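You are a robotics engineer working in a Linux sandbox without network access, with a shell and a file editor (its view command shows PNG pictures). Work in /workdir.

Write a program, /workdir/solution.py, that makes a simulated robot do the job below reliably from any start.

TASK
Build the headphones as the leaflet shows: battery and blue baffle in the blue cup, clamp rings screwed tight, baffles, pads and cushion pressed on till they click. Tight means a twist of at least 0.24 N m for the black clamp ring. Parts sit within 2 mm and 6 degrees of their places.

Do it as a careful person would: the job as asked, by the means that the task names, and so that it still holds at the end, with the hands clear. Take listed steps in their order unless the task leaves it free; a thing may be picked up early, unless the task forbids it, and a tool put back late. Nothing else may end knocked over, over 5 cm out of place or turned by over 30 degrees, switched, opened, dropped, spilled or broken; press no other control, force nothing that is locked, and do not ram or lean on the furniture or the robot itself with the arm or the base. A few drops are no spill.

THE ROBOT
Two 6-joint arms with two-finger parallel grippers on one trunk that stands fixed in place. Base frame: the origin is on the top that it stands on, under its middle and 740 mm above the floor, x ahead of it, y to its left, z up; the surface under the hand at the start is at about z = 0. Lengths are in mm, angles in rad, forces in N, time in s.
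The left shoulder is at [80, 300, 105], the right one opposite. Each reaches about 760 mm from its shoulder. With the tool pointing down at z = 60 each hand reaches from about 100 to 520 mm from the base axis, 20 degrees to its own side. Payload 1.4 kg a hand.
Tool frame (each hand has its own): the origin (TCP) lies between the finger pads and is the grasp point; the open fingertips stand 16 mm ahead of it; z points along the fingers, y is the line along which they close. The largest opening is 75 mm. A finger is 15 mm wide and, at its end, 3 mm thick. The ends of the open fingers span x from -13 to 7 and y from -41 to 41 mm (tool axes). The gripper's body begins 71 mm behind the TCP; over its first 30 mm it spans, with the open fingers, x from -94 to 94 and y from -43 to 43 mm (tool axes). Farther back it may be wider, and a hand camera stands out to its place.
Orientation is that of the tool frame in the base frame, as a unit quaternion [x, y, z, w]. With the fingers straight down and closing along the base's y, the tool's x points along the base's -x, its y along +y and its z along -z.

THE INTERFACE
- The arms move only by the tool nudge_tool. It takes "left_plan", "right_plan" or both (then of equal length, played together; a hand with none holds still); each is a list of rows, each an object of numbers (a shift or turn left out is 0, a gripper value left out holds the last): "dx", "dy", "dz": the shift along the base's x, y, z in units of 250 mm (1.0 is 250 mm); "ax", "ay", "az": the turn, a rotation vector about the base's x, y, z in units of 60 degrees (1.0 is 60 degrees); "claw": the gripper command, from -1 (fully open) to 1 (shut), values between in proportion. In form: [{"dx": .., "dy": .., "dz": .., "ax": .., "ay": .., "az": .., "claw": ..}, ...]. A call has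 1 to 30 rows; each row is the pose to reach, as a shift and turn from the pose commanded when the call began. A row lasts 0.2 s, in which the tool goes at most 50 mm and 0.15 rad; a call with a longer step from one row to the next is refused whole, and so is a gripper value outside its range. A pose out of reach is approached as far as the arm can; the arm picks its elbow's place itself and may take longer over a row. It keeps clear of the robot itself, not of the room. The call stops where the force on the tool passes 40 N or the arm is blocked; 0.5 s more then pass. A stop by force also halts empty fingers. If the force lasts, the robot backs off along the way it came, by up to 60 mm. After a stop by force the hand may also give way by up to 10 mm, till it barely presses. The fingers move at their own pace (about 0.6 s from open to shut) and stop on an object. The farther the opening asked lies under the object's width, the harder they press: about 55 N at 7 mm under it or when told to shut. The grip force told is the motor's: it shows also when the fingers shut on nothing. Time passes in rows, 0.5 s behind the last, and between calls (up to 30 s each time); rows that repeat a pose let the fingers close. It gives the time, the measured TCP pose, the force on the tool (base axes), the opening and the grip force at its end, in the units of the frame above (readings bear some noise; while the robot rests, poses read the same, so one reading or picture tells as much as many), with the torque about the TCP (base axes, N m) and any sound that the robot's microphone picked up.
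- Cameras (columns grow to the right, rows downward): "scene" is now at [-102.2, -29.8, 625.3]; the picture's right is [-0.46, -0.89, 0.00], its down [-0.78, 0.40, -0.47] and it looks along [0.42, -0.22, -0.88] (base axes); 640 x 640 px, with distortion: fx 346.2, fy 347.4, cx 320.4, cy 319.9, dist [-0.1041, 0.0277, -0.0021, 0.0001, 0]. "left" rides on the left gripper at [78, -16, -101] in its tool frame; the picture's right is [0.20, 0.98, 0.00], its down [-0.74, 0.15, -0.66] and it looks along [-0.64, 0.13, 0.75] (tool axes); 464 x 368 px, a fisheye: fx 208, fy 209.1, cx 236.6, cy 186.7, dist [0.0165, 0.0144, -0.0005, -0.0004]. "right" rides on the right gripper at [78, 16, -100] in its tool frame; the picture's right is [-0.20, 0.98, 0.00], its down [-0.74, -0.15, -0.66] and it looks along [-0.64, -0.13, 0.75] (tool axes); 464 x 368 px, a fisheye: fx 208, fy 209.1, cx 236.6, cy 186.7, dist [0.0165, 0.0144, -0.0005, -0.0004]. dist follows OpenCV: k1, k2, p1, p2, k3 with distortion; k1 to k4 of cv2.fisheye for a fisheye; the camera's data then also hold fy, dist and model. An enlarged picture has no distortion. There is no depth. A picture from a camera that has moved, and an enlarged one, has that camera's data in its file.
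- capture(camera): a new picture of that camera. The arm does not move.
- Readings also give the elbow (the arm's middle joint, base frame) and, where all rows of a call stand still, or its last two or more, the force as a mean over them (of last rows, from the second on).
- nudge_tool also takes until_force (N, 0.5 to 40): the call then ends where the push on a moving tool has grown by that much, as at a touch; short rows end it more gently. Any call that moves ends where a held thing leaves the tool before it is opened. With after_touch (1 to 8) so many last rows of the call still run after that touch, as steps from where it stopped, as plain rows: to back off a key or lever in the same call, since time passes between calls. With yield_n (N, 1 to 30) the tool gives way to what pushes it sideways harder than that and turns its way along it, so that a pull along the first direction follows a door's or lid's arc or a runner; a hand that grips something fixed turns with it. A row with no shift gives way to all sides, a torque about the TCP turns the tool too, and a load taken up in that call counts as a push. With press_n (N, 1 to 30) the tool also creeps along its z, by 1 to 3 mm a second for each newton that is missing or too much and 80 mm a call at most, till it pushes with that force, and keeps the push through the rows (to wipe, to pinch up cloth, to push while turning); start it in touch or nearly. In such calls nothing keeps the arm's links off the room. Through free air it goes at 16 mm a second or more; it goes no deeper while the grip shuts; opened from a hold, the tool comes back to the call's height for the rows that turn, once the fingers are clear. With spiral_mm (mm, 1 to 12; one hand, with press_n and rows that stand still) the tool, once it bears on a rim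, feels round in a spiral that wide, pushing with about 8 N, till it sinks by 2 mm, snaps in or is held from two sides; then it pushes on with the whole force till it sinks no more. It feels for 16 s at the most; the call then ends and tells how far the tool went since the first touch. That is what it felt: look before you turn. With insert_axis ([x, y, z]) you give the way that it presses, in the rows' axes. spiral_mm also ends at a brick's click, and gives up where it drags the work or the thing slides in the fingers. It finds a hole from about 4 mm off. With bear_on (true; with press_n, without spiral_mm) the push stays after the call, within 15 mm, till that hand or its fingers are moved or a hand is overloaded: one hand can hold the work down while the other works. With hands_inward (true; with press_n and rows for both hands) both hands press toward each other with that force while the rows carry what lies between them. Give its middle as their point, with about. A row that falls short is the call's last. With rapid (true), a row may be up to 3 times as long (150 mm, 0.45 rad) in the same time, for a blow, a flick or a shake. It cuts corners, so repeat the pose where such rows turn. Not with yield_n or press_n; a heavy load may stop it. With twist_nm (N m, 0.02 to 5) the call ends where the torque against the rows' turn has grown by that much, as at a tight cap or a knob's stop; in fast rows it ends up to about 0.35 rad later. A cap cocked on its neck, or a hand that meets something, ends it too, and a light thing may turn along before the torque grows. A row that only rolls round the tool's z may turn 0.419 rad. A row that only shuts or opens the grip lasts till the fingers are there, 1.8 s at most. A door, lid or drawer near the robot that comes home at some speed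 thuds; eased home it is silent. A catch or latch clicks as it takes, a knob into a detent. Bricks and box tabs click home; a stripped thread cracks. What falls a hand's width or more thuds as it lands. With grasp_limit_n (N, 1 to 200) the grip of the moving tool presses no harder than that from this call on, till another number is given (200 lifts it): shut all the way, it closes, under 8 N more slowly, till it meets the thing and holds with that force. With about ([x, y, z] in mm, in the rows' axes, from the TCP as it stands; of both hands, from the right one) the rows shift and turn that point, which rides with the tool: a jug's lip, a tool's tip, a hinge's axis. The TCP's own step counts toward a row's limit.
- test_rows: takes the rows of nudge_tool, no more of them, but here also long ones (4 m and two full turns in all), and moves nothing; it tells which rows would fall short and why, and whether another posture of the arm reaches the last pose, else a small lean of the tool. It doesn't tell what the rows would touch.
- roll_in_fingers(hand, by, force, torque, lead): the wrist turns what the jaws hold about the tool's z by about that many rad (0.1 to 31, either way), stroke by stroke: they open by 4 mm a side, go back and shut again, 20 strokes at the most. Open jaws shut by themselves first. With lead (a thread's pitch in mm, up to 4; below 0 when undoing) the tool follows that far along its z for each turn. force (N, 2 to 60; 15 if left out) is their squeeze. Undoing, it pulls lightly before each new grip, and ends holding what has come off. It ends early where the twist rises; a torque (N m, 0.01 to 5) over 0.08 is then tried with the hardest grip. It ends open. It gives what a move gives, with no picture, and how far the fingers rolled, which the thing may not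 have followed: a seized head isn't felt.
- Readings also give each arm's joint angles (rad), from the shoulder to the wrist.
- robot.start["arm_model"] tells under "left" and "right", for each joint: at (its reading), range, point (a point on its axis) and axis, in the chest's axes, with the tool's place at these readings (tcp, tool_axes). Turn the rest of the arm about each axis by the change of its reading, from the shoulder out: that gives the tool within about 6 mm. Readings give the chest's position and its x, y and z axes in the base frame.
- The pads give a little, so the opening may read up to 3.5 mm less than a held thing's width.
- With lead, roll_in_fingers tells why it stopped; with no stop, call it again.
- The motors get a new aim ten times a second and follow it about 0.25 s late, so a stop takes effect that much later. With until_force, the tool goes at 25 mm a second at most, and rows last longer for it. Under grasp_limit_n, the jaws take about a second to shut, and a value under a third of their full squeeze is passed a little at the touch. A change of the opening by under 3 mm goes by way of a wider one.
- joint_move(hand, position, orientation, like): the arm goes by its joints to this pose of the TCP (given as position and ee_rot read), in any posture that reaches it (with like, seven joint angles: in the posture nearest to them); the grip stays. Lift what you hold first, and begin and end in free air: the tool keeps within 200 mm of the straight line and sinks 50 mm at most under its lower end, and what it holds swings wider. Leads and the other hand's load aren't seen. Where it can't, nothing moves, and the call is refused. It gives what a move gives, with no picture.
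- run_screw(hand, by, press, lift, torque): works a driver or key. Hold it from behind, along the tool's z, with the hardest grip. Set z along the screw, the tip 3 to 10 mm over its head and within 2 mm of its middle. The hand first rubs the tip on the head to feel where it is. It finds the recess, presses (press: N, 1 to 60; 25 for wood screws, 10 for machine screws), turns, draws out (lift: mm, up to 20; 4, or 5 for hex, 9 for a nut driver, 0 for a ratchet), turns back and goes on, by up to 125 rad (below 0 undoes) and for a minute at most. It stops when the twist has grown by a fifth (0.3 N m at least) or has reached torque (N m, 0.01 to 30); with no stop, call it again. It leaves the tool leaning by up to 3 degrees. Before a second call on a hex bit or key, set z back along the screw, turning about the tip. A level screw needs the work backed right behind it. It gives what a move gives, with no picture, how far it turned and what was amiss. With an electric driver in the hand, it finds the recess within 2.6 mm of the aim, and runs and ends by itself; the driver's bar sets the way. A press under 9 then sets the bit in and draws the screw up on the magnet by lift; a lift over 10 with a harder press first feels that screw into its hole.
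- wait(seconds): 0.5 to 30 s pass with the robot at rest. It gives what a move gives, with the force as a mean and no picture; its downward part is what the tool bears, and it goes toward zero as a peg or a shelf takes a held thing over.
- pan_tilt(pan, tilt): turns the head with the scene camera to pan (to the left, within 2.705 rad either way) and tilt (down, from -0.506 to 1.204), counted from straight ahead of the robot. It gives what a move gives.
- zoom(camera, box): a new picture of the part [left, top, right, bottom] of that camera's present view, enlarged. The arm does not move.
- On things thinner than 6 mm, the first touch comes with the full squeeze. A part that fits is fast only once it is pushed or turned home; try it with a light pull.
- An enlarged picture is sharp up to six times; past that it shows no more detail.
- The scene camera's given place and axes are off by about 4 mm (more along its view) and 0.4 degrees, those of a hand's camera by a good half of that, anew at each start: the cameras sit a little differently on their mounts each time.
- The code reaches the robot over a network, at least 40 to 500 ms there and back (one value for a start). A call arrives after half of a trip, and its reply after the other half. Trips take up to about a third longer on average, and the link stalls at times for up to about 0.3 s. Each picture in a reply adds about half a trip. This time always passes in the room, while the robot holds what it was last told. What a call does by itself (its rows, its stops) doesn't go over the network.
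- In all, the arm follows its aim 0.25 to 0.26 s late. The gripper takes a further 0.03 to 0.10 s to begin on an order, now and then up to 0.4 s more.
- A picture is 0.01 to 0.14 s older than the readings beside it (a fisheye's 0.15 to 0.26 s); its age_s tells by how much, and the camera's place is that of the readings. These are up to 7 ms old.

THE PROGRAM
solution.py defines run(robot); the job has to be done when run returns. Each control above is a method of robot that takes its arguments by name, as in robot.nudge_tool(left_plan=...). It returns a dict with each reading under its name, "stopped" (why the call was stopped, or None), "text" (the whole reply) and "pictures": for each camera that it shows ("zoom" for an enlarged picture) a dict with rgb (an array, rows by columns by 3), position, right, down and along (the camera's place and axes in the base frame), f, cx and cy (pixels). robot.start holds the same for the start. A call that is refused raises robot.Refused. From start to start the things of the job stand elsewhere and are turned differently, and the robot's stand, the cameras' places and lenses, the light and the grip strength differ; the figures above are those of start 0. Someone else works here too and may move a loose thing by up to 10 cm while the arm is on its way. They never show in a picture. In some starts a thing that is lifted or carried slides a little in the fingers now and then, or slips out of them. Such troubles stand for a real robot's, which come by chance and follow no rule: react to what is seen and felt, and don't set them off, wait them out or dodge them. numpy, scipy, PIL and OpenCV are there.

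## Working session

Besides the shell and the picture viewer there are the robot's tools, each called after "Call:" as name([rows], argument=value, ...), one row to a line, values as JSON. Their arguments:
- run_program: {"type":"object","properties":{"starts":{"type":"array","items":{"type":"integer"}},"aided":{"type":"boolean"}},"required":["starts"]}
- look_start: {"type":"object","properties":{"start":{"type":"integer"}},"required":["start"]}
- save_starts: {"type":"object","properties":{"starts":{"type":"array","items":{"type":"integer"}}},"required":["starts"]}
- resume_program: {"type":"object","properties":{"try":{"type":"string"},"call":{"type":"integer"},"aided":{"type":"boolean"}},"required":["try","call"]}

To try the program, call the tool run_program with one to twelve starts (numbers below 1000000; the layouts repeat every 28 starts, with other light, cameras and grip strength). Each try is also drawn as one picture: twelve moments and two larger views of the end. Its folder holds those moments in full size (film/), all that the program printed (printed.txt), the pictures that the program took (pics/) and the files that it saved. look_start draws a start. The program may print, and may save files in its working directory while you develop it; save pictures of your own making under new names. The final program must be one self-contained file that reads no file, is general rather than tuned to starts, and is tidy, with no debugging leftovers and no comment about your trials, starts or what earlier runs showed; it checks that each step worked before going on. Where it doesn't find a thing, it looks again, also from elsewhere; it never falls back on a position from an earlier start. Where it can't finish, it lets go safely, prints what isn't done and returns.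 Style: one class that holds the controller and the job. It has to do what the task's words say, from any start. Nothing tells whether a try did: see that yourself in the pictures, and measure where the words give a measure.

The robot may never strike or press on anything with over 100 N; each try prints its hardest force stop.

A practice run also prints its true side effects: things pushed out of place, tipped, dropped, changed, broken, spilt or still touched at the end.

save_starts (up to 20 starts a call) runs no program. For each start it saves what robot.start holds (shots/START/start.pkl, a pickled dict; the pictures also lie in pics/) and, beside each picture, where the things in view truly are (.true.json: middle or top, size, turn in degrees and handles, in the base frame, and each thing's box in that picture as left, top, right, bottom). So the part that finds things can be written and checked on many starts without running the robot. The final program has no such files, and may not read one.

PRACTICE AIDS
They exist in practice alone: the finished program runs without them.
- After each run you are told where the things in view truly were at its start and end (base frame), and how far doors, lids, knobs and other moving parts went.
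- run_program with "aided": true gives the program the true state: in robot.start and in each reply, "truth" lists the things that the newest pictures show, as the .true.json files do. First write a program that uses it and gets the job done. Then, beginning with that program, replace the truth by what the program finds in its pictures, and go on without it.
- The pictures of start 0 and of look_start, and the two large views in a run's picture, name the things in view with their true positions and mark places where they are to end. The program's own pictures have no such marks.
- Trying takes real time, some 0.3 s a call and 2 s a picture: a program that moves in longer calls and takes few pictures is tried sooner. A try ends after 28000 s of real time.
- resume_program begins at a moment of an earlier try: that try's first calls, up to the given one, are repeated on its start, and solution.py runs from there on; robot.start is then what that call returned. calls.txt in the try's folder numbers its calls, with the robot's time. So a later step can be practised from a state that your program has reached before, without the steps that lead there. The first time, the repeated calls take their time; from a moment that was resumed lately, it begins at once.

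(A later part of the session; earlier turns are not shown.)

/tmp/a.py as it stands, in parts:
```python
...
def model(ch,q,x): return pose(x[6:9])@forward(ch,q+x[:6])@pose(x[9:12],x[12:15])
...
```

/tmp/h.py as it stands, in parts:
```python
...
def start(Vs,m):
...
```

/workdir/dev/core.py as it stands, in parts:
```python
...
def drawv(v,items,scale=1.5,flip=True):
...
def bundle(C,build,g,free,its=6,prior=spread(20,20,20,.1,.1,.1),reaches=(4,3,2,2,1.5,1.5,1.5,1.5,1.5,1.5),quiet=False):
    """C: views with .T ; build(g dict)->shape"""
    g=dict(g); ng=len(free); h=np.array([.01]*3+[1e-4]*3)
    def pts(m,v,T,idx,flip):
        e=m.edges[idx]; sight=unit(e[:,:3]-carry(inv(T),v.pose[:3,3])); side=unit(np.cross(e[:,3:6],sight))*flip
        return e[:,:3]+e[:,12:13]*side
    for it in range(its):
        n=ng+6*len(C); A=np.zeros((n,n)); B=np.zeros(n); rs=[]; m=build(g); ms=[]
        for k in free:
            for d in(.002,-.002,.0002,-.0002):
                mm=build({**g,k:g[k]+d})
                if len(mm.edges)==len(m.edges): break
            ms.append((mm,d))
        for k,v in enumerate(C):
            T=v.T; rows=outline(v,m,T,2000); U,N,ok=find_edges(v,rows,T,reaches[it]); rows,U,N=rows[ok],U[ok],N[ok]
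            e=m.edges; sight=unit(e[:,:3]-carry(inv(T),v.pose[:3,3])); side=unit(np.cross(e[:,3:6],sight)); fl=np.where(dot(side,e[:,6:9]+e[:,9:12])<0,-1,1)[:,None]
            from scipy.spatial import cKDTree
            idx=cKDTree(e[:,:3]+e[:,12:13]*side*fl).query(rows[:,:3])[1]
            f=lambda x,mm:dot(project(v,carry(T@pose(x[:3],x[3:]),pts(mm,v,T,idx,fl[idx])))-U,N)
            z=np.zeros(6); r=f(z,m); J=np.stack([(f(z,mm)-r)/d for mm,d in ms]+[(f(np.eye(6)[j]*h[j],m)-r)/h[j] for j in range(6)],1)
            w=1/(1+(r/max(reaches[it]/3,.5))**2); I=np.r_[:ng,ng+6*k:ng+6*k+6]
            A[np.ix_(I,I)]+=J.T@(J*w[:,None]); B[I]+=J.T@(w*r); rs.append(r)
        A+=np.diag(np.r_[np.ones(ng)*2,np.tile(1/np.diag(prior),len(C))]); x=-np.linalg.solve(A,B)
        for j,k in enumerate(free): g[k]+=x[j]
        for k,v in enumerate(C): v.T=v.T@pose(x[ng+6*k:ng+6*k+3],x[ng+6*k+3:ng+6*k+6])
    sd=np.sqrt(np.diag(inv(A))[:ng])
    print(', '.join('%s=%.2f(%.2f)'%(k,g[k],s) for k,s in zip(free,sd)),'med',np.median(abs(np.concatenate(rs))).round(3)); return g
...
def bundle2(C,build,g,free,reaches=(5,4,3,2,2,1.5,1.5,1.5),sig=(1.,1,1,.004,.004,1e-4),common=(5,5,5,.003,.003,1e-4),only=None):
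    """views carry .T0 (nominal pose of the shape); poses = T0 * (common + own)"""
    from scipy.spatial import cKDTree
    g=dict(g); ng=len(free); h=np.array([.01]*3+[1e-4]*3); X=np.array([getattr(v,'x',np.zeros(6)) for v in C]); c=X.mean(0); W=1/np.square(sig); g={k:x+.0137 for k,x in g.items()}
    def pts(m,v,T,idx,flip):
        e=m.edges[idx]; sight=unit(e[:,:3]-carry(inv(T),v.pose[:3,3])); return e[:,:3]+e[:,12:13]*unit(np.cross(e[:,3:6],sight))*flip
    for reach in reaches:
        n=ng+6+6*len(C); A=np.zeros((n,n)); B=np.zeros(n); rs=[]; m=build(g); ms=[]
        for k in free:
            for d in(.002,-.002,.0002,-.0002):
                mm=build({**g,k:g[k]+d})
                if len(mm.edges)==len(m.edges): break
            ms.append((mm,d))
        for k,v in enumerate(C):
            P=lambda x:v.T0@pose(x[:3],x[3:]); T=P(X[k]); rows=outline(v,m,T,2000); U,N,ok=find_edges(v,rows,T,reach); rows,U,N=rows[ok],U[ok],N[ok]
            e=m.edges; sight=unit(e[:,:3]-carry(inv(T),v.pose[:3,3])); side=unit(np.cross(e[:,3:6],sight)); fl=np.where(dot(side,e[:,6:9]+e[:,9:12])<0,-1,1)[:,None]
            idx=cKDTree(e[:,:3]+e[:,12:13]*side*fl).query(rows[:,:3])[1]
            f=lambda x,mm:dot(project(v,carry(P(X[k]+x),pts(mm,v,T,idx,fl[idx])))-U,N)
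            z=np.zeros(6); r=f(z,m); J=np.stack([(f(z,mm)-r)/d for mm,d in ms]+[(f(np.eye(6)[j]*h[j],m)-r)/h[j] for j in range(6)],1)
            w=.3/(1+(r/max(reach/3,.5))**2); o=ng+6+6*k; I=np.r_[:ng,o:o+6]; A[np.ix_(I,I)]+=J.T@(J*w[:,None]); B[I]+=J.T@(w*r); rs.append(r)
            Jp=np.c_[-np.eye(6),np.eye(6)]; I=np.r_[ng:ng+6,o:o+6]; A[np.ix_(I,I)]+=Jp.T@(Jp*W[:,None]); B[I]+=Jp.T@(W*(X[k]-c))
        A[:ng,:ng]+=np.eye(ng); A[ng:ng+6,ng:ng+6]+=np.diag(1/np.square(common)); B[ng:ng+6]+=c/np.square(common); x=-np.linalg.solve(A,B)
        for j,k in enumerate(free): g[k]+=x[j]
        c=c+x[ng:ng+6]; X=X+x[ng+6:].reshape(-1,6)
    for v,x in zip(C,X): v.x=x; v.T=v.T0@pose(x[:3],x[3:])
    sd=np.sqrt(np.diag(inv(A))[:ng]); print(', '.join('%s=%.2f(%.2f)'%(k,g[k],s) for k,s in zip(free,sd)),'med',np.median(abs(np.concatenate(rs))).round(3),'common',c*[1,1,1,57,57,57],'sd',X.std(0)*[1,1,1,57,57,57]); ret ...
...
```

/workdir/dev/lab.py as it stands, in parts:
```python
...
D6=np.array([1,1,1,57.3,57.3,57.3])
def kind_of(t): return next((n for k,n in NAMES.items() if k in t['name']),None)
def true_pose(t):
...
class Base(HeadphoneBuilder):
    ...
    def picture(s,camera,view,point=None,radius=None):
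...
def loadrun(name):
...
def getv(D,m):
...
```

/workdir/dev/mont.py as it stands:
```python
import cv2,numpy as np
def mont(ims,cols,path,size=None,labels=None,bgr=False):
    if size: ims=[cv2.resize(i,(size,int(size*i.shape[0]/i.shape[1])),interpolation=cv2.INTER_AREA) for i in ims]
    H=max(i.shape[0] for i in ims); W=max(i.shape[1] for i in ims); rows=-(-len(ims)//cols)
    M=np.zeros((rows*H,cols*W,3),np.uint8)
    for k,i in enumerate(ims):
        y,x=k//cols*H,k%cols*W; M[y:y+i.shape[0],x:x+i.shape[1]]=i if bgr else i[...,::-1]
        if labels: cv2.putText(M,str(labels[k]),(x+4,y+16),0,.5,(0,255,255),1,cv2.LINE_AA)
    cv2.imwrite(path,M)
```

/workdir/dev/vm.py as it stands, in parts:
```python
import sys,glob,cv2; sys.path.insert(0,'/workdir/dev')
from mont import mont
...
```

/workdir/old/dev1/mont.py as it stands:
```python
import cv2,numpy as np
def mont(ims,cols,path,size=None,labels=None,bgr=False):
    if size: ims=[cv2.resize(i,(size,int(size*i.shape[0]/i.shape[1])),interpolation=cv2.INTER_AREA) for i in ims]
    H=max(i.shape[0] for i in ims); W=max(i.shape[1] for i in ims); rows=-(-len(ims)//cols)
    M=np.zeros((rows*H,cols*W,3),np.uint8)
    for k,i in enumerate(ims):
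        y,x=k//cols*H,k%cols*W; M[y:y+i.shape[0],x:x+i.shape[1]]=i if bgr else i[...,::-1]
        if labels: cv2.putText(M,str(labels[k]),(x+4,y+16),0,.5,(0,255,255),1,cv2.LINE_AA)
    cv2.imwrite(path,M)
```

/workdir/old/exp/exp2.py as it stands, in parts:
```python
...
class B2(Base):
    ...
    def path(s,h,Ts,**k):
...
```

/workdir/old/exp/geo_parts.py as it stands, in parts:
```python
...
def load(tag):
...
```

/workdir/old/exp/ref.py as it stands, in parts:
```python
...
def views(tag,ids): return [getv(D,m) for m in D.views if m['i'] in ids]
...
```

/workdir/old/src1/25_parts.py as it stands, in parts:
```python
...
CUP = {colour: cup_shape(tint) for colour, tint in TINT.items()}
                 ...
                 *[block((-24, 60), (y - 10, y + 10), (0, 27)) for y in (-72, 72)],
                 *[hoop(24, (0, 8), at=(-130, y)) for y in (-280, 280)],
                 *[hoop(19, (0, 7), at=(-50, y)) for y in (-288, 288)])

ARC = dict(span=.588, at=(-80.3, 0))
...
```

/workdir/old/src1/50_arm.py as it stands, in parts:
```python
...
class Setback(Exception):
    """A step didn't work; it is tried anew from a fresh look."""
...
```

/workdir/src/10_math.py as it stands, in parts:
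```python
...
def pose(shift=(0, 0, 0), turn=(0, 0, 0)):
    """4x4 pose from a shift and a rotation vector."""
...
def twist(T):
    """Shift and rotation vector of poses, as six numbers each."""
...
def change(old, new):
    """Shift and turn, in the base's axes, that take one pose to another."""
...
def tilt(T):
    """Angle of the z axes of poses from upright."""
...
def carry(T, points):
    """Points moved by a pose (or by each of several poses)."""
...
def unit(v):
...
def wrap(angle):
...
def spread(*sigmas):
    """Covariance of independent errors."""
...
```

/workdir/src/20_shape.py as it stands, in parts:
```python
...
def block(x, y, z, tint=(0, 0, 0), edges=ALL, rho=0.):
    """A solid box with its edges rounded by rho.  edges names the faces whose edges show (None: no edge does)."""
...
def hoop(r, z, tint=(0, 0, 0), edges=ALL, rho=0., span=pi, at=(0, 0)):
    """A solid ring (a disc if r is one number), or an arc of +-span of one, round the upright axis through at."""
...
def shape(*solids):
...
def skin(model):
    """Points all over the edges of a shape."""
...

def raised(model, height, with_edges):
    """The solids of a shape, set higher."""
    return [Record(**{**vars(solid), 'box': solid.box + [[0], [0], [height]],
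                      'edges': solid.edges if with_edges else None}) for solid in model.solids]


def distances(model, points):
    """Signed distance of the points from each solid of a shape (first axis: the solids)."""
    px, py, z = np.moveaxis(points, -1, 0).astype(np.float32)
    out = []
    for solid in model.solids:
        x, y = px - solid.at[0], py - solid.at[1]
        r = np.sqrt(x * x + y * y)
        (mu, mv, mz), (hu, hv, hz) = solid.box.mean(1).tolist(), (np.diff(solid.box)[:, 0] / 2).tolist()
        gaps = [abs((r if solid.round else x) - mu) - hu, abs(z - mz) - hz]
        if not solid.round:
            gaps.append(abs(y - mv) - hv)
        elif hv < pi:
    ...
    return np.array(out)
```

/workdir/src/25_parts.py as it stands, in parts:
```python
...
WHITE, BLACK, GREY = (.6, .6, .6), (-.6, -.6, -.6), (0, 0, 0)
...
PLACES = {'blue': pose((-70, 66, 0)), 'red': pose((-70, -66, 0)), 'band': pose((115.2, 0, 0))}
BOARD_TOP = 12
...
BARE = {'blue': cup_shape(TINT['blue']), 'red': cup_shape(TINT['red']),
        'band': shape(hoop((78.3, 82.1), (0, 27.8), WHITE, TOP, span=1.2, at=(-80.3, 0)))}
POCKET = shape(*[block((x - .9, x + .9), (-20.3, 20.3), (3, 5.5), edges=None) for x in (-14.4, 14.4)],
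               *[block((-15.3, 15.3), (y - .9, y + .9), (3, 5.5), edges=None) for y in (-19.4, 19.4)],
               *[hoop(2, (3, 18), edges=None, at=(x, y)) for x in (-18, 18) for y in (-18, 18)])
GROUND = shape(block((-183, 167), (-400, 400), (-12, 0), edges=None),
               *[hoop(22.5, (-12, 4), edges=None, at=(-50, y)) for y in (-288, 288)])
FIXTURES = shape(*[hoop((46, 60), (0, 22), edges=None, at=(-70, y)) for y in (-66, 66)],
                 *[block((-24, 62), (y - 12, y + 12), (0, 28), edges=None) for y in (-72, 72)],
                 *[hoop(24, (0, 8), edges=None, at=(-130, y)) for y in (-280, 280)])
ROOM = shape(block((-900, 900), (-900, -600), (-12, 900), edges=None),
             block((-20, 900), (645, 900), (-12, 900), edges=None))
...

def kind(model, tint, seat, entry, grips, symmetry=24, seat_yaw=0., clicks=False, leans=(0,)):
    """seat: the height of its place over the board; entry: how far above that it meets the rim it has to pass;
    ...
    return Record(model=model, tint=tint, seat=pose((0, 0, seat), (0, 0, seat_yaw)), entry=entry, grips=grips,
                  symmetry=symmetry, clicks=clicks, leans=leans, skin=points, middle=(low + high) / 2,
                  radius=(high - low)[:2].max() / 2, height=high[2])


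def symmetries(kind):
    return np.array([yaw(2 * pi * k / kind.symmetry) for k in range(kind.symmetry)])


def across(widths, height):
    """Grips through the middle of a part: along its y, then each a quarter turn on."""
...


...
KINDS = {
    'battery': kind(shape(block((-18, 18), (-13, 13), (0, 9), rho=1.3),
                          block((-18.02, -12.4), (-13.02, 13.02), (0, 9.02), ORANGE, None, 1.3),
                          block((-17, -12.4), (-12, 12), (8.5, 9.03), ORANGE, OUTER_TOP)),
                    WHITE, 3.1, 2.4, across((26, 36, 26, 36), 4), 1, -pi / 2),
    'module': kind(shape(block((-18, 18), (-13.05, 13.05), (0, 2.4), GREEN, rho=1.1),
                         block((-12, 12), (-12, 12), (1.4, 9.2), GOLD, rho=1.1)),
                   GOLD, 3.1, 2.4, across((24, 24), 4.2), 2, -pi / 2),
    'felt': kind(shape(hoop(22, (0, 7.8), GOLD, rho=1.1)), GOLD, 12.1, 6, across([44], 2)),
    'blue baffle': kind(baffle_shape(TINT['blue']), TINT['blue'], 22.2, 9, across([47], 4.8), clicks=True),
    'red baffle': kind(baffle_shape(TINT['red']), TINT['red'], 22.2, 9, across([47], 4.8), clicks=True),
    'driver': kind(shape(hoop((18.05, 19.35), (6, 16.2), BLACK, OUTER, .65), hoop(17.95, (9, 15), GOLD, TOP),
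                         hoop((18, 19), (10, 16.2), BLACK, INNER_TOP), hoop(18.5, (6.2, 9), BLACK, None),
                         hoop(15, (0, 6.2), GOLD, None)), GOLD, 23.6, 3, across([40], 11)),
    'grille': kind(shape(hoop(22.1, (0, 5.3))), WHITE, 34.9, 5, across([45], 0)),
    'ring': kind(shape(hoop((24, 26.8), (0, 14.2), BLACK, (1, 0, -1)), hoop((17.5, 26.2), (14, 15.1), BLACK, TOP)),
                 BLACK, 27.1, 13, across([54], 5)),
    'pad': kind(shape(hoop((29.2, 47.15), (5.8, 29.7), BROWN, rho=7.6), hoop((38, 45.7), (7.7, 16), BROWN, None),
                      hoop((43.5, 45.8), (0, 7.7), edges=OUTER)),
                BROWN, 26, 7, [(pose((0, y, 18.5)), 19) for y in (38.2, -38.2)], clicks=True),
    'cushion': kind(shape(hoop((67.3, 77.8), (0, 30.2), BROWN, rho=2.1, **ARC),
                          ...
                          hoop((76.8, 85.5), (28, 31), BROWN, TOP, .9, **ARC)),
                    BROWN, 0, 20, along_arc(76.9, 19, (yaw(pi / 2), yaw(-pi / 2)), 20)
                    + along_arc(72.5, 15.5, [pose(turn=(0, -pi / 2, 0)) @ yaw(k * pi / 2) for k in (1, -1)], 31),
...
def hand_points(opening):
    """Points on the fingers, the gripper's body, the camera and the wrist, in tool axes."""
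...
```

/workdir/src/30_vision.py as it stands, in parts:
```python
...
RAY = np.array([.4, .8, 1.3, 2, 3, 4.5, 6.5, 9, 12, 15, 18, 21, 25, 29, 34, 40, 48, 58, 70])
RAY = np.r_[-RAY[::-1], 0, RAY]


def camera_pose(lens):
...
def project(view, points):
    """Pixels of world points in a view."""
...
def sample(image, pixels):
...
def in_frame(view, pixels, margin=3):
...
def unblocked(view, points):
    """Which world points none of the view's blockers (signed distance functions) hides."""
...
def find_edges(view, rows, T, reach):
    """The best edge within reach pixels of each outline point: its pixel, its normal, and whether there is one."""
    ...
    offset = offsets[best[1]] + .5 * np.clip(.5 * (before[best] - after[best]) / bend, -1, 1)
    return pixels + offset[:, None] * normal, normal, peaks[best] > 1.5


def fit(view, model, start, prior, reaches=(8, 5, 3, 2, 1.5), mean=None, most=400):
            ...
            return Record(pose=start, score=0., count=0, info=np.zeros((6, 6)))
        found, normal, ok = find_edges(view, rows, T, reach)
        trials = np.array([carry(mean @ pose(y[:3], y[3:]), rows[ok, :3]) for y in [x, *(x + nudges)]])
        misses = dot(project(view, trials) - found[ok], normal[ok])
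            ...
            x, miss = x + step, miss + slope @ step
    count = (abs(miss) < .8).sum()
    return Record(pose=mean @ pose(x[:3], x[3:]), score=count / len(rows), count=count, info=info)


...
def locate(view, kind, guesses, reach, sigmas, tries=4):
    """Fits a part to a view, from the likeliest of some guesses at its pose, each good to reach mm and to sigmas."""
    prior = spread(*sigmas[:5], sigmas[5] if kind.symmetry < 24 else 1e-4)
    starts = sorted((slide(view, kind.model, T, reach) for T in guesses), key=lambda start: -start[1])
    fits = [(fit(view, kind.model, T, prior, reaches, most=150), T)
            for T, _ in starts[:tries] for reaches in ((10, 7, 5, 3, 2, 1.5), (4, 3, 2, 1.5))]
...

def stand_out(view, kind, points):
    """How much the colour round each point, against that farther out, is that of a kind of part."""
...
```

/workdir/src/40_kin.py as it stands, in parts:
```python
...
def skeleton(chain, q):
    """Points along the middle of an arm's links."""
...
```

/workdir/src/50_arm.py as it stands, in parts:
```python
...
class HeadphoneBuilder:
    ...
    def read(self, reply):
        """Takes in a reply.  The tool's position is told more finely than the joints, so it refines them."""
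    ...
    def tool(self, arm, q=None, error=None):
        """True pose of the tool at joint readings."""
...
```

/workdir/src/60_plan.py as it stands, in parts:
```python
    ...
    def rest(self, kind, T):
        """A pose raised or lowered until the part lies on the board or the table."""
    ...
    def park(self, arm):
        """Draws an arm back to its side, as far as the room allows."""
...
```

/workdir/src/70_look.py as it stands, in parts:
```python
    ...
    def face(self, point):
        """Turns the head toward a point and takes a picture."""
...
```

View /tmp/a.png

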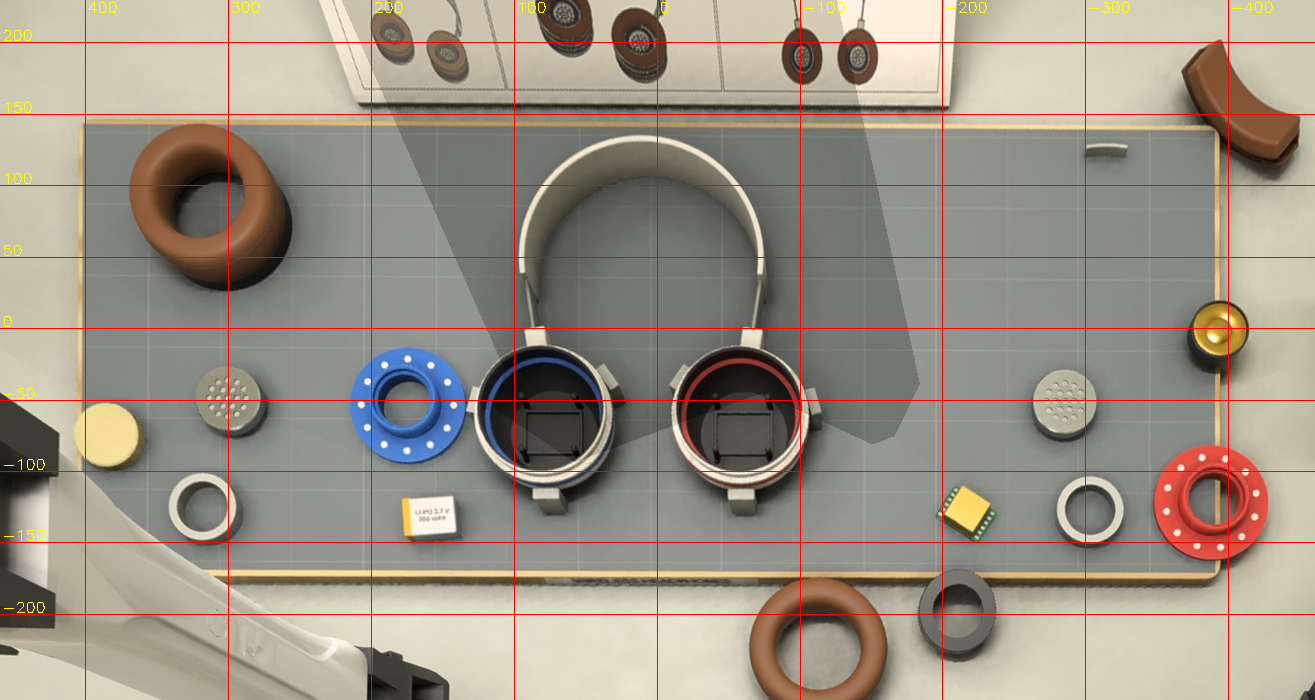

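```bash
cd /workdir && python3 - <<'E'
s=open('src/20_shape.py').read()
a=s.index('def raised('); b=s.index('def distances(')
s=s[:a]+'''def shifted(model, shift, with_edges=True):
    """The solids of a shape made of hoops, set elsewhere."""
    return [Record(**{**vars(solid), 'at': tuple((solid.at + shift[:2]).tolist()),
                      'box': solid.box + [[0], [0], [shift[2]]], 'edges': solid.edges if with_edges else None})
            for solid in model.solids]


'''+s[b:]
open('src/20_shape.py','w').write(s)

s=open('src/25_parts.py').read()
s=s.replace("block((-183, 167), (-400, 400)","block((-168, 152), (-400, 400)")
s=s.replace("hoop((46, 60), (0, 22)","hoop((46, 62), (0, 22)")
s=s.replace("""for y in (-280, 280)])
ROOM""","""for y in (-280, 280)],
                 block((127, 134), (-336, -304), (0, 6), edges=None))
ROOM""")
s=s.replace("POCKET = ","FRAME = shape(*[solid for place in PLACES for solid in shifted(BARE[place], PLACES[place][:3, 3])])\nPOCKET = ")
a=s.index('def kind('); b=s.index('def symmetries(')
s=s[:a]+'''def kind(model, colour, girth, seat, entry, grips, symmetry=24, seat_yaw=0., clicks=False, leans=(0,)):
    """colour: its logarithm against the board's, girth mm from the middle; seat: the height of its place over the
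    board; entry: how far above that it meets the rim it has to pass; grips: (pose of the point between the
    fingertips, whose y they close along; width gripped); symmetry: in how many turns it is the same;
    leans: the angles about its y at which it lies still."""
    points = skin(model)
    low, high = points.min(0), points.max(0)
    return Record(model=model, colour=np.array(colour), girth=girth, seat=pose((0, 0, seat), (0, 0, seat_yaw)),
                  entry=entry, grips=grips, symmetry=symmetry, clicks=clicks, leans=leans, skin=points,
                  middle=(low + high) / 2, radius=(high - low)[:2].max() / 2, slim=(high - low)[:2].min() / 2,
                  height=high[2])


'''+s[b:]
for o,n in [("WHITE, 3.1, 2.4","(.58, .57, .56), 6, 3.1, 2.4"),("GOLD, 3.1, 2.4","(.36, .18, -.57), 7, 3.1, 2.4"),("GOLD, 12.1","(.58, .5, .19), 12, 12.1"),
 ("TINT['blue']), TINT['blue'], ","TINT['blue']), (-.5, -.11, .34), 26, "),("TINT['red']), TINT['red'], ","TINT['red']), (.4, -.6, -.72), 26, "),
 ("GOLD, 23.6","(.27, .01, -.85), 10, 23.6"),("WHITE, 34.9","(.37, .34, .27), 12, 34.9"),("BLACK, 27.1","(-.9, -.9, -.93), 22, 27.1"),("BROWN, 26, 7","(.12, -.28, -.61), 38, 26, 7"),("BROWN, 0, 20","(.01, -.38, -.73), 7, 0, 20")]:
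    assert o in s,o
    s=s.replace(o,n)
s=s.replace("STEPS = ","CUP = Record(colour=np.full(3, -1.2), girth=27, radius=52)\nTABLE = np.array([.45, .42, .33])                           # its colour against the board's\n\nSTEPS = ")
open('src/25_parts.py','w').write(s)

s=open('src/30_vision.py').read()
a=s.index('def stand_out(')
s=s[:a]+'''def on_board(board, points):
    return (abs(carry(inv(board), points)[..., :2] - GROUND.solids[0].box[:2].mean(1))
            < np.diff(GROUND.solids[0].box[:2])[:, 0] / 2).all(-1)


def likely_spots(view, kind, points, board=None):
    """Points, the best first, whose colour against that round them is a part's; with how much it is, up to 1."""
    angles = np.arange(12) * pi / 6
    inner, outer = (points[:, None] + radius * np.c_[np.cos(angles), np.sin(angles), 0 * angles]
                    for radius in (kind.girth, kind.radius * 1.1 + 6))
    expected = kind.colour if board is None else kind.colour - TABLE * ~on_board(board, outer)[..., None]
    step = np.log(sample(view.rgb, project(view, inner)) + 12) - np.log(sample(view.rgb, project(view, outer)) + 12)
    miss, whole = (norm(v - .8 * v.mean(-1, keepdims=True), axis=-1) for v in (step - expected, expected))
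    likeness = np.sort(1 - miss / (whole + .03), axis=1)[:, 3:].mean(1)
    while len(points) and likeness.max() > .3:
        point = points[likeness.argmax()]
        yield point, likeness.max()
        likeness[norm(points - point, axis=1) < kind.radius + 12] = 0


'''
open('src/30_vision.py','w').write(s)
E
cat > src/80_find.py <<'E'

    # ------------------------------------------------------------ finding things

    def table_points(self, low, high, pitch):
        """A grid on the board and the table, between two corners."""
        points = np.mgrid[low[0]:high[0]:pitch, low[1]:high[1]:pitch, 0:1].reshape(3, -1).T.astype(float)
        points[:, 2] = BOARD_TOP * (self.board is None or on_board(self.board, points))
        return points

    def in_sight(self, view, points):
        """Which points are in a view and not behind an arm."""
        camera = view.pose[:3, 3]
        seen = in_frame(view, project(view, points), 25)
        links = np.vstack([np.vstack([skeleton(arm.chain, arm.q), carry(self.tool(arm), hand_points(0)[-26:])])
                           for arm in self.arms]) - camera
        links = links[norm(links, axis=1) > 150]
        rays = points[seen] - camera
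        along = np.clip(unit(rays) @ links.T, 0, norm(rays, axis=1)[:, None])
        seen[seen] = (dot(links, links) + along * (along - 2 * unit(rays) @ links.T)).min(1) > 38 ** 2
        seen[seen] = unblocked(view, points[seen])
        return seen

    def fit_frame(self, view, guesses):
        found = locate(view, Record(model=FRAME, symmetry=1), guesses, 25, (15, 15, 8, .01, .01, .08))
        T = found.pose
        ray = T[:3, 3] - view.pose[:3, 3]
        return pose(T[:3, 3] + ray * (BOARD_TOP - T[2, 3]) / ray[2]) @ yaw(np.arctan2(T[1, 0], T[0, 0])), found.score

    def find_frame(self):
        """Finds the headphone frame by its dark cups: first roughly, then with the arms out of the way."""
        for y in 0, -250, 250:
            whole = self.face(np.array([330., y, 0]))
            points = self.table_points((120, -600), (520, 600), 5) + [0, 0, 25]
            spots = likely_spots(whole, CUP, points[in_frame(whole, project(whole, points))])
            for _, (point, _) in zip(range(5), spots):
                view = self.picture('scene', whole, point + [50, 0, 0], 210)
                guesses = [pose((*point[:2], BOARD_TOP)) @ yaw(angle) @ inv(PLACES[place])
                           for place in TINT for angle in (0, -.15, .15)]
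                board, score = self.fit_frame(view, guesses)
                if score > .3:
                    self.board = board
                    for arm in self.arms:
                        self.park(arm)
                    view = self.picture('scene', self.face(board[:3, 3]), board[:3, 3], 160)
                    self.board, score = self.fit_frame(view, [board])
                    if score > .45:
                        self.doubt[30:, 30:] = spread(1, 1, .01)
                        return
                    break
        self.board = None
        raise Setback('the headphone frame is not to be seen')

    def guesses(self, kind, point):
        """The ways in which a part may lie at a point: flat, or tipped over a near edge of the board."""
        tips = [np.eye(4)]
        for angle in np.arange(4) * pi / 2:
            out, axis = (self.board @ yaw(angle))[:3, :2].T
            if np.diff(on_board(self.board, point + np.outer([-kind.radius - 6, 14], out)) * 1) < 0:
                tips += [pose(turn=axis * np.arctan(slope / kind.radius)) for slope in (5, 10, 17)]
        turns = np.arange(12 // kind.symmetry or 1) * pi / 6
        return [self.rest(kind, pose(point) @ tip @ yaw(angle) @ pose(turn=(0, lean, 0)) @ pose(-kind.middle))
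                for tip in tips for angle in turns for lean in kind.leans]

    def missing(self, name):
        return sum(step[0] == name for step in self.steps) - sum(part.name == name for part in self.loose)

    def note(self, name, T, merit):
        """Enters a part that was seen, unless better ones were seen in its place or of its kind."""
        kind = KINDS[name]
        part = Record(name=name, kind=kind, pose=T, merit=merit, sure=False)
        rivals = [other for other in self.loose if norm(middle(other) - middle(part)) < max(kind.slim, other.kind.slim)]
        if all(other.merit < merit for other in rivals):
            self.loose = [other for other in self.loose if not any(other is rival for rival in rivals)] + [part]
            if self.missing(name) < 0:
                self.drop(min((other for other in self.loose if other.name == name), key=lambda other: other.merit))

    def drop(self, part):
        self.loose = [other for other in self.loose if other is not part]

    def search(self, view, points):
        """Notes the parts that a view shows at some points.  Tells which of the points it shows."""
        seen = self.in_sight(view, points)
        for name in dict(self.steps):
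            kind = KINDS[name]
            spots = likely_spots(view, kind, points[seen] + [0, 0, .8 * kind.height], self.board)
            for _, (point, likeness) in zip(range(3), spots):
                if any(norm(middle(part) - point) < part.kind.slim + 8 and part.merit > 1.3 for part in self.loose):
                    continue
                found = locate(view, kind, self.guesses(kind, point), kind.radius / 2 + 4, (5, 5, 5, .1, .1, .2), 3)
                T = found.pose
                for _ in range(2):
                    ray = T[:3, 3] - view.pose[:3, 3]
                    T = pose(ray * (self.rest(kind, T) - T)[2, 3] / ray[2]) @ T
                if found.score > .5:
                    self.note(name, T, found.score + likeness)
        return seen
E
cat >> src/25_parts.py <<'E'
E
python3 - <<'E'
s=open('/workdir/src/25_parts.py').read()
s=s.replace("def across(","def middle(part):\n    return carry(part.pose, part.kind.middle)\n\n\ndef across(")
s=s.replace("middle=(low + high) / 2","middle=(low + high) / 2")
open('/workdir/src/25_parts.py','w').write(s)
s=open('/workdir/src/70_look.py').read()
open('/workdir/src/70_look.py','w').write('\n'+s)
s=open('/workdir/src/60_plan.py').read()
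if not s.startswith('\n'): open('/workdir/src/60_plan.py','w').write('\n'+s)
E
cat > dev/tsurvey.py <<'E'
import sys; sys.path.insert(0,'/workdir/dev')
from lab import *
from truths import truths
class Off(HeadphoneBuilder):
    def note(s,name,T,merit): s.cands.append((name,T,merit)); super().note(name,T,merit)
def make(D):
    st=pickle.load(open(f'/workdir/shots/{D.n%28}/start.pkl','rb')); b=Off(Record(start=st)); b.cands=[]; return b
if __name__=='__main__':
  for n in map(int,sys.argv[1:]):
    D=loadrun(glob.glob(f'/workdir/runs/*_start{n}')[-1].split('/')[-1]); b=make(D); t0=time.time()
    v=getv(D,D.views[0]); P=b.table_points((120,-600),(520,600),5)+[0,0,25]; sp=[(p,l) for _,(p,l) in zip(range(5),likely_spots(v,CUP,P))]
    print('##',n,'cups',[(int(min(norm((p-(D.board@PLACES[c])[:3,3])[:2]) for c in TINT)),round(float(l),2)) for p,l in sp],end=' ')
    v=getv(D,D.views[1]); T,sc=b.fit_frame(v,[pose([8,-8,0])@D.board@yaw(a) for a in(0,.15)]); print('frame %.2f'%sc,(change(D.board,T)*D6)[[0,1,5]],'wrong %.2f'%b.fit_frame(v,[pose([0,132,0])@D.board,pose([0,-132,0])@D.board])[1])
    b.board=T; off=(T-D.board)[:3,3]; vs=[getv(D,m) for m in D.views if m['tag']=='tile']; TT={(t['name'],tuple(t['centre'])):t for v in vs for t in v.truth if kind_of(t)}
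    for a,q in zip(b.arms,vs[0].qs): a.q=q
    P=b.table_points((-70,T[1,3]-520),(680,T[1,3]+520),4); L=carry(inv(T),P); P=P[~((L[:,0]>160)&(abs(L[:,1])<240))&(norm(abs(L[:,:2]+[70,0])-[0,66],axis=1)>45)]; seen=np.zeros(len(P),bool)
    for v in vs: seen|=b.search(v,P)
    out=[]
    for t in TT.values():
        c=np.array(t['centre'])+off; p=[p for p in b.loose if p.name==kind_of(t) and norm(middle(p)-c)<15]
        if p:
            p=p[0]; p.ok=1; e=norm(middle(p)-c); dt=np.degrees(tilt(p.pose))-t['tilt']; dy=0 if p.kind.symmetry==24 or t['tilt']>5 else np.degrees(wrap(p.kind.symmetry*twist(inv(true_pose(t))@p.pose)[5])/p.kind.symmetry)
            if e>5 or abs(dt)>8 or abs(dy)>8 or p.merit<1.25: out.append('%s m%.2f e%.0f dt%.0f/%d dy%.0f'%(p.name,p.merit,e,dt,t['tilt'],dy))
        else: out.append('MISS %s %s t%d seen%d'%(kind_of(t),(c-T[:3,3])[:2].round(),t['tilt'],seen[norm(P-c,axis=1).argmin()]))
    out+=['FALSE %s %s m%.2f'%(p.name,(middle(p)-T[:3,3])[:2].round(),p.merit) for p in b.loose if not hasattr(p,'ok')]
    fc=[(nm,round(float(m),2)) for nm,X,m in b.cands if not any(kind_of(t)==nm and norm(np.array(t['centre'])+off-carry(X,KINDS[nm].middle))<15 for t in TT.values())]
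    print('  %.0fs'%(time.time()-t0),len(b.loose),'; '.join(out),'| fc',fc)
E
cd dev; export OMP_NUM_THREADS=1; (python3 tsurvey.py 28 30 33 35 39 > /tmp/s1 2>&1 & python3 tsurvey.py 42 45 49 50 54 > /tmp/s2 2>&1; wait); cat /tmp/s1 /tmp/s2 | tail -40
```

```text
## 28 cups [(6, 0.82), (3, 0.8), (721, 0.71), (278, 0.68), (266, 0.64)] frame 0.91 [1.34 1.08 0.1 ] wrong 0.74
  15s 13 battery m1.73 e4 dt19/0 dy-2; felt m1.82 e3 dt8/0 dy0; MISS cushion [ -54. -386.] t0 seen0; FALSE cushion [-158.  157.] m1.21 | fc [('felt', 1.21), ('ring', 0.99), ('battery', 1.15), ('cushion', 1.21), ('cushion', 1.2), ('grille', 1.47), ('grille', 1.64), ('battery', 1.18), ('grille', 1.39)]
## 30 cups [(3, 0.82), (3, 0.75), (402, 0.71), (542, 0.7), (617, 0.67)] frame 0.91 [-1.09 -1.23  0.36] wrong 0.71
  15s 15 felt m1.89 e4 dt9/0 dy0; pad m1.67 e5 dt0/10 dy0; cushion m1.69 e7 dt1/91 dy0 | fc [('cushion', 1.34), ('battery', 1.3)]
## 33 cups [(315, 0.84), (7, 0.84), (2, 0.73), (309, 0.72), (388, 0.72)] frame 0.89 [ 6.93 -1.19 -0.01] wrong 0.73
  16s 13 felt m1.72 e7 dt0/0 dy0; MISS grille [-50. 288.] t0 seen1 | fc [('battery', 1.16), ('felt', 1.4), ('ring', 1.04), ('cushion', 0.92), ('battery', 1.07), ('felt', 0.99), ('felt', 1.35)]
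## 35 cups [(2, 0.78), (5, 0.74), (515, 0.68), (467, 0.67), (157, 0.6)] frame 0.91 [ 2.84 -5.08 -0.32] wrong 0.75
  18s 13 battery m1.62 e5 dt18/0 dy2; driver m1.53 e5 dt3/0 dy0; felt m1.57 e5 dt1/35 dy0; driver m1.65 e7 dt2/0 dy0; MISS ring [-176.   54.] t22 seen1; MISS ring [-179. -167.] t20 seen1; MISS cushion [  92. -395.] t0 seen1; FALSE cushion [-156.  304.] m0.90 | fc [('felt', 1.4), ('battery', 1.09), ('felt', 1.41), ('cushion', 0.9), ('felt', 1.36), ('felt', 0.95)]
## 39 cups [(9, 0.83), (11, 0.8), (716, 0.65), (255, 0.54), (244, 0.41)] frame 0.92 [-3.2   8.91 -0.01] wrong 0.73
  20s 12 battery m1.79 e7 dt19/0 dy-1; felt m1.77 e5 dt-9/25 dy0; driver m1.52 e6 dt1/0 dy0; grille m1.68 e6 dt1/0 dy0; MISS driver [-130. -372.] t0 seen0; MISS grille [ -50. -288.] t0 seen1; blue baffle m1.77 e6 dt1/0 dy0; MISS ring [-176.  283.] t22 seen1; MISS ring [-209. -297.] t0 seen0; MISS pad [   7. -413.] t12 seen1; FALSE driver [171. 171.] m1.40; FALSE grille [ 135. -258.] m1.65 | fc [('felt', 1.31), ('driver', 1.07), ('felt', 1.27), ('felt', 1.4), ('cushion', 0.95), ('battery', 1.16), ('grille', 1.65), ('battery', 1.19), ('felt', 1.03), ('driver', 1.4), ('grille', 1.65), ('felt', 0.97)]
## 42 cups [(4, 0.79), (267, 0.76), (4, 0.73), (559, 0.69), (280, 0.68)] frame 0.96 [ 1.96 -0.26  0.3 ] wrong 0.72
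  17s 15 MISS felt [-224.  337.] t0 seen0; MISS grille [-50. 288.] t0 seen1; pad m1.77 e5 dt1/0 dy0; cushion m1.80 e5 dt1/90 dy0; FALSE felt [-51. 289.] m1.41; FALSE grille [133. 250.] m1.55 | fc [('battery', 1.15), ('felt', 1.38), ('ring', 1.07), ('battery', 1.3), ('felt', 1.41), ('cushion', 1.42), ('cushion', 1.18), ('battery', 1.19), ('battery', 1.1), ('felt', 1.35), ('battery', 1.26), ('grille', 1.55), ('felt', 1.05), ('grille', 1.38)]
## 45 cups [(16, 0.82), (11, 0.79), (237, 0.68), (319, 0.66), (278, 0.66)] frame 0.78 [ 6.44  5.34 -0.64] wrong 0.63
  13s 11 battery m1.76 e11 dt21/0 dy-4; felt m1.75 e14 dt1/0 dy0; driver m1.66 e14 dt3/0 dy0; MISS grille [-50. 288.] t0 seen1; MISS felt [-162. -377.] t0 seen0; MISS driver [-200. -174.] t0 seen0; MISS grille [ -50. -288.] t0 seen0; blue baffle m1.74 e12 dt1/0 dy0; ring m1.54 e13 dt1/0 dy0; pad m1.67 e13 dt0/0 dy0; ring m1.61 e10 dt0/0 dy0; MISS pad [ -26. -413.] t12 seen0; cushion m1.58 e10 dt9/85 dy0; FALSE felt [-42. 278.] m1.39; FALSE driver [ 130. -315.] m0.95 | fc [('battery', 1.45), ('cushion', 0.98), ('felt', 1.39), ('cushion', 0.89), ('cushion', 0.93), ('battery', 1.13), ('driver', 0.95)]
## 49 cups [(8, 0.82), (13, 0.8), (316, 0.73), (612, 0.69), (322, 0.68)] frame 0.90 [-8.82  0.85  0.23] wrong 0.70
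  13s 12 battery m1.86 e4 dt19/0 dy1; MISS module [-222. -229.] t0 seen0; driver m1.39 e6 dt30/10 dy0; felt m1.71 e5 dt10/0 dy0; MISS driver [-185. -383.] t10 seen0; MISS ring [-159.  375.] t0 seen1; ring m1.63 e6 dt1/0 dy0; cushion m1.49 e8 dt-4/92 dy0 | fc [('felt', 1.11), ('battery', 1.2), ('battery', 1.19), ('driver', 1.06), ('grille', 1.27), ('grille', 1.3)]
## 50 cups [(350, 0.81), (8, 0.8), (8, 0.71), (414, 0.7), (530, 0.7)] frame 0.90 [-3.77  0.2   0.04] wrong 0.72
  14s 14 driver m1.54 e6 dt1/19 dy0; MISS grille [-50. 288.] t0 seen1; felt m1.81 e4 dt8/0 dy0; MISS cushion [  10. -391.] t0 seen1; FALSE grille [ 128. -325.] m1.55 | fc [('felt', 1.39), ('battery', 1.34), ('grille', 1.32), ('driver', 1.02), ('felt', 1.28), ('grille', 1.55), ('grille', 1.51), ('felt', 1.26)]
## 54 cups [(8, 0.79), (327, 0.75), (6, 0.74), (338, 0.68), (646, 0.67)] frame 0.91 [-3.04  6.72  0.06] wrong 0.74
  17s 12 MISS ring [-193. -214.] t14 seen1; MISS cushion [ 156. -410.] t97 seen1; FALSE cushion [ 142. -407.] m1.75 | fc [('felt', 1.37), ('grille', 1.24), ('battery', 1.34), ('felt', 1.37), ('ring', 1.04), ('cushion', 1.08), ('felt', 1.33), ('cushion', 1.75), ('battery', 1.27), ('battery', 1.25), ('felt', 1.05), ('felt', 1.02), ('grille', 1.15), ('cushion', 0.9), ('battery', 1.22), ('grille', 1.23)]
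```

```bash
cd /workdir && python3 - <<'E'
s=open('src/30_vision.py').read()
s=s.replace("""its pixel, its normal, and whether there is one.\"\"\"""","""its pixel, its normal and its strength.\"\"\"""")
s=s.replace("normal, peaks[best] > 1.5\n","normal, peaks[best]\n")
s=s.replace("""        found, normal, ok = find_edges(view, rows, T, reach)
""","""        found, normal, strength = find_edges(view, rows, T, reach)
        ok = strength > 1.5
""")
s=s.replace("""    count = (abs(miss) < .8).sum()
""","""    count = np.minimum(strength[ok] / FIRM, 1) @ (abs(miss) < .8)
""")
s=s.replace("RAY = np.r_[-RAY[::-1], 0, RAY]\n","RAY = np.r_[-RAY[::-1], 0, RAY]\nFIRM = 6                                                    # the colour step, per pixel, of an edge that counts in full\n")
open('src/30_vision.py','w').write(s)
s=open('dev/core.py').read()
s=s.replace("U,N,ok=find_edges(v,rows,T,reaches[it]);","U,N,ok=find_edges(v,rows,T,reaches[it]); ok=ok>1.5;").replace("U,N,ok=find_edges(v,rows,T,reach);","U,N,ok=find_edges(v,rows,T,reach); ok=ok>1.5;")
open('dev/core.py','w').write(s)
E
cat > /tmp/o.py <<'E'
import sys; sys.path.insert(0,'/workdir/dev')
from tsurvey import *
ims=[];lab=[]
for n,nm,xy in [(35,'ring',(-176,54)),(35,'ring',(-179,-167)),(35,'cushion',(92,-395)),(39,'ring',(-176,283)),(39,'pad',(7,-413)),(49,'ring',(-159,375)),(50,'cushion',(10,-391)),(54,'ring',(-193,-214)),(54,'cushion',(156,-410)),(39,'grille',(135,-258)),(42,'grille',(133,250)),(39,'driver',(171,171)),(42,'felt',(-50,288)),(42,'grille',(-50,288)),(28,'battery',(-130,150))]:
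    D=loadrun(f'024_start{n}'); b=make(D); b.board=b.fit_frame(getv(D,D.views[1]),[D.board])[0]; K=KINDS[nm]; c=carry(b.board,np.array([*xy,0.]))
    v=min((getv(D,m) for m in D.views if m['tag']=='tile'),key=lambda v:norm(project(v,c)-320))
    P=b.table_points(c-30,c+30,4)+[0,0,.8*K.height]; sp=list(likely_spots(v,K,P,b.board)); p,l=sp[0] if sp else (c,0)
    f=locate(v,K,b.guesses(K,p),K.radius/2+4,(5,5,5,.05,.05,.2),3); im=drawv(v,[(K.model,f.pose)],2,False); u=(project(v,c)*2).astype(int); im=np.pad(im,((140,140),(140,140),(0,0)))
    ims.append(im[u[1]:u[1]+280,u[0]:u[0]+280]); lab.append('%s l%.2f s%.2f t%.0f'%(nm,l,f.score,np.degrees(tilt(f.pose))))
mont(ims,5,'/tmp/a.png',labels=lab)
E
python3 /tmp/o.py
```

```text
(no output)
```

View /tmp/a.png

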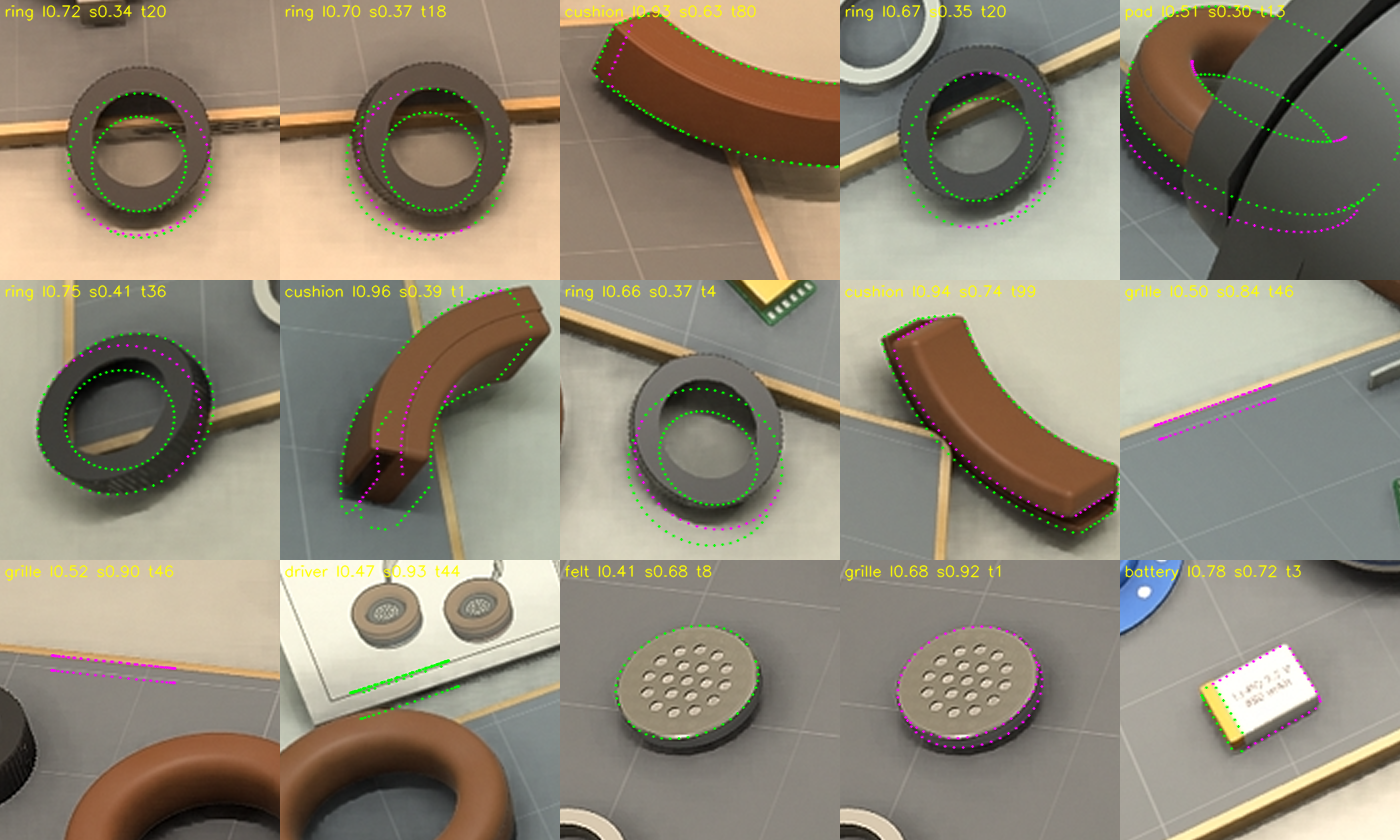

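```bash
cd /workdir && python3 - <<'E'
s=open('src/25_parts.py').read()
s=s.replace("hoop((24, 26.8), (0, 14.2), BLACK, (1, 0, -1)), hoop((17.5, 26.2), (14, 15.1), BLACK, TOP)","hoop((24, 26.8), (0, 14.2), edges=(1, 0, -1)), hoop((17.5, 26.2), (14, 15.1), edges=TOP)")
open('src/25_parts.py','w').write(s)
s=open('src/30_vision.py').read()
a=s.index("    while len(points) and likeness")
s=s[:a]+'''    while len(points) and likeness.max() > .45:
        near = norm(points - points[likeness.argmax()], axis=1) < kind.radius * 1.5
        yield points[near & (likeness > .8 * likeness.max())].mean(0), likeness.max()
        likeness[near] = 0


'''
s=s.replace("""sigmas[5] if kind.symmetry < 24 else 1e-4)
""","""sigmas[5] if kind.symmetry < 24 else 1e-4)
    guesses = [T for T in guesses if kind.symmetry < 24 or unit(view.pose[:3, 3] - T[:3, 3]) @ T[:3, 2] > .3] or guesses
""")
open('src/30_vision.py','w').write(s)
s=open('src/80_find.py').read()
s=s.replace("part.merit > 1.3","part.merit > 1.45").replace("""kind.radius / 2 + 4, (5, 5, 5, .1, .1, .2), 3)""","""kind.radius / 3 + 5, (5, 5, 5, .05, .05, .2))""").replace("if found.score > .5:\n                    self.note","if found.score > .45 and found.score + likeness > 1.15:\n                    self.note")
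open('src/80_find.py','w').write(s)
s=open('dev/tsurvey.py').read()
s=s.replace("if e>5 or abs(dt)>8 or abs(dy)>8 or p.merit<1.25","if e>9 or abs(dt)>12 or abs(dy)>8 or p.merit<1.35").replace("print('##',n,'cups',[(int(min(norm((p-(D.board@PLACES[c])[:3,3])[:2]) for c in TINT)),round(float(l),2)) for p,l in sp],end=' ')","print('##',n,'cups',[int(min(norm((p-(D.board@PLACES[c])[:3,3])[:2]) for c in TINT)) for p,l in sp],end=' ')")
open('dev/tsurvey.py','w').write(s)
E
cd dev; export OMP_NUM_THREADS=1; (python3 tsurvey.py 28 30 33 35 39 > /tmp/s1 2>&1 & python3 tsurvey.py 42 45 49 50 54 > /tmp/s2 2>&1; wait); cat /tmp/s1 /tmp/s2 | tail -40
```

```text
## 28 cups [4, 4, 723, 280, 275] frame 0.91 [1.34 1.08 0.1 ] wrong 0.72
  9s 12 MISS cushion [ -54. -386.] t0 seen0 | fc []
## 30 cups [4, 4, 414, 551, 271] frame 0.91 [-1.09 -1.23  0.36] wrong 0.70
  14s 15 cushion m1.42 e8 dt16/91 dy0 | fc [('battery', 1.25), ('cushion', 1.23), ('battery', 1.36)]
## 33 cups [314, 4, 4, 312, 386] frame 0.89 [ 6.93 -1.19 -0.01] wrong 0.71
  14s 13 MISS grille [-50. 288.] t0 seen1 | fc []
## 35 cups [2, 4, 519, 468, 154] frame 0.91 [ 2.84 -5.08 -0.32] wrong 0.73
  23s 15 cushion m1.60 e6 dt81/0 dy136 | fc []
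## 39 cups [10, 14, 722, 253] frame 0.92 [-3.2   8.91 -0.01] wrong 0.70
  25s 12 MISS driver [-130. -372.] t0 seen0; MISS ring [-209. -297.] t0 seen0; MISS pad [   7. -413.] t12 seen1 | fc [('felt', 1.19)]
## 42 cups [2, 270, 3, 561, 284] frame 0.95 [ 1.96 -0.26  0.3 ] wrong 0.71
  13s 14 MISS felt [-224.  337.] t0 seen0 | fc [('battery', 1.3), ('cushion', 1.37), ('battery', 1.34)]
## 45 cups [15, 9, 248, 317, 276] frame 0.78 [ 6.45  5.33 -0.64] wrong 0.62
  11s 10 battery m1.47 e10 dt2/0 dy-3; felt m1.77 e15 dt8/0 dy0; driver m1.66 e14 dt2/0 dy0; grille m1.63 e13 dt1/0 dy0; MISS felt [-162. -377.] t0 seen0; MISS driver [-200. -174.] t0 seen0; MISS grille [ -50. -288.] t0 seen0; blue baffle m1.73 e12 dt1/0 dy0; ring m1.61 e13 dt1/0 dy0; pad m1.56 e13 dt0/0 dy0; ring m1.66 e10 dt0/0 dy0; MISS pad [ -26. -413.] t12 seen0; cushion m1.50 e10 dt1/85 dy0 | fc []
## 49 cups [12, 12, 317, 620, 321] frame 0.89 [-8.82  0.85  0.23] wrong 0.68
  21s 13 MISS module [-222. -229.] t0 seen0; driver m1.36 e4 dt18/10 dy0; MISS driver [-185. -383.] t10 seen0 | fc []
## 50 cups [350, 7, 7, 418, 537] frame 0.90 [-3.77  0.2   0.04] wrong 0.71
  16s 14 MISS cushion [  10. -391.] t0 seen1 | fc [('battery', 1.25), ('battery', 1.21)]
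## 54 cups [7, 320, 10, 338, 644] frame 0.91 [-3.04  6.72  0.06] wrong 0.73
  19s 13 MISS cushion [ 156. -410.] t97 seen1; FALSE cushion [ 142. -407.] m1.67 | fc [('cushion', 1.35), ('battery', 1.32), ('cushion', 1.67), ('battery', 1.19)]
```

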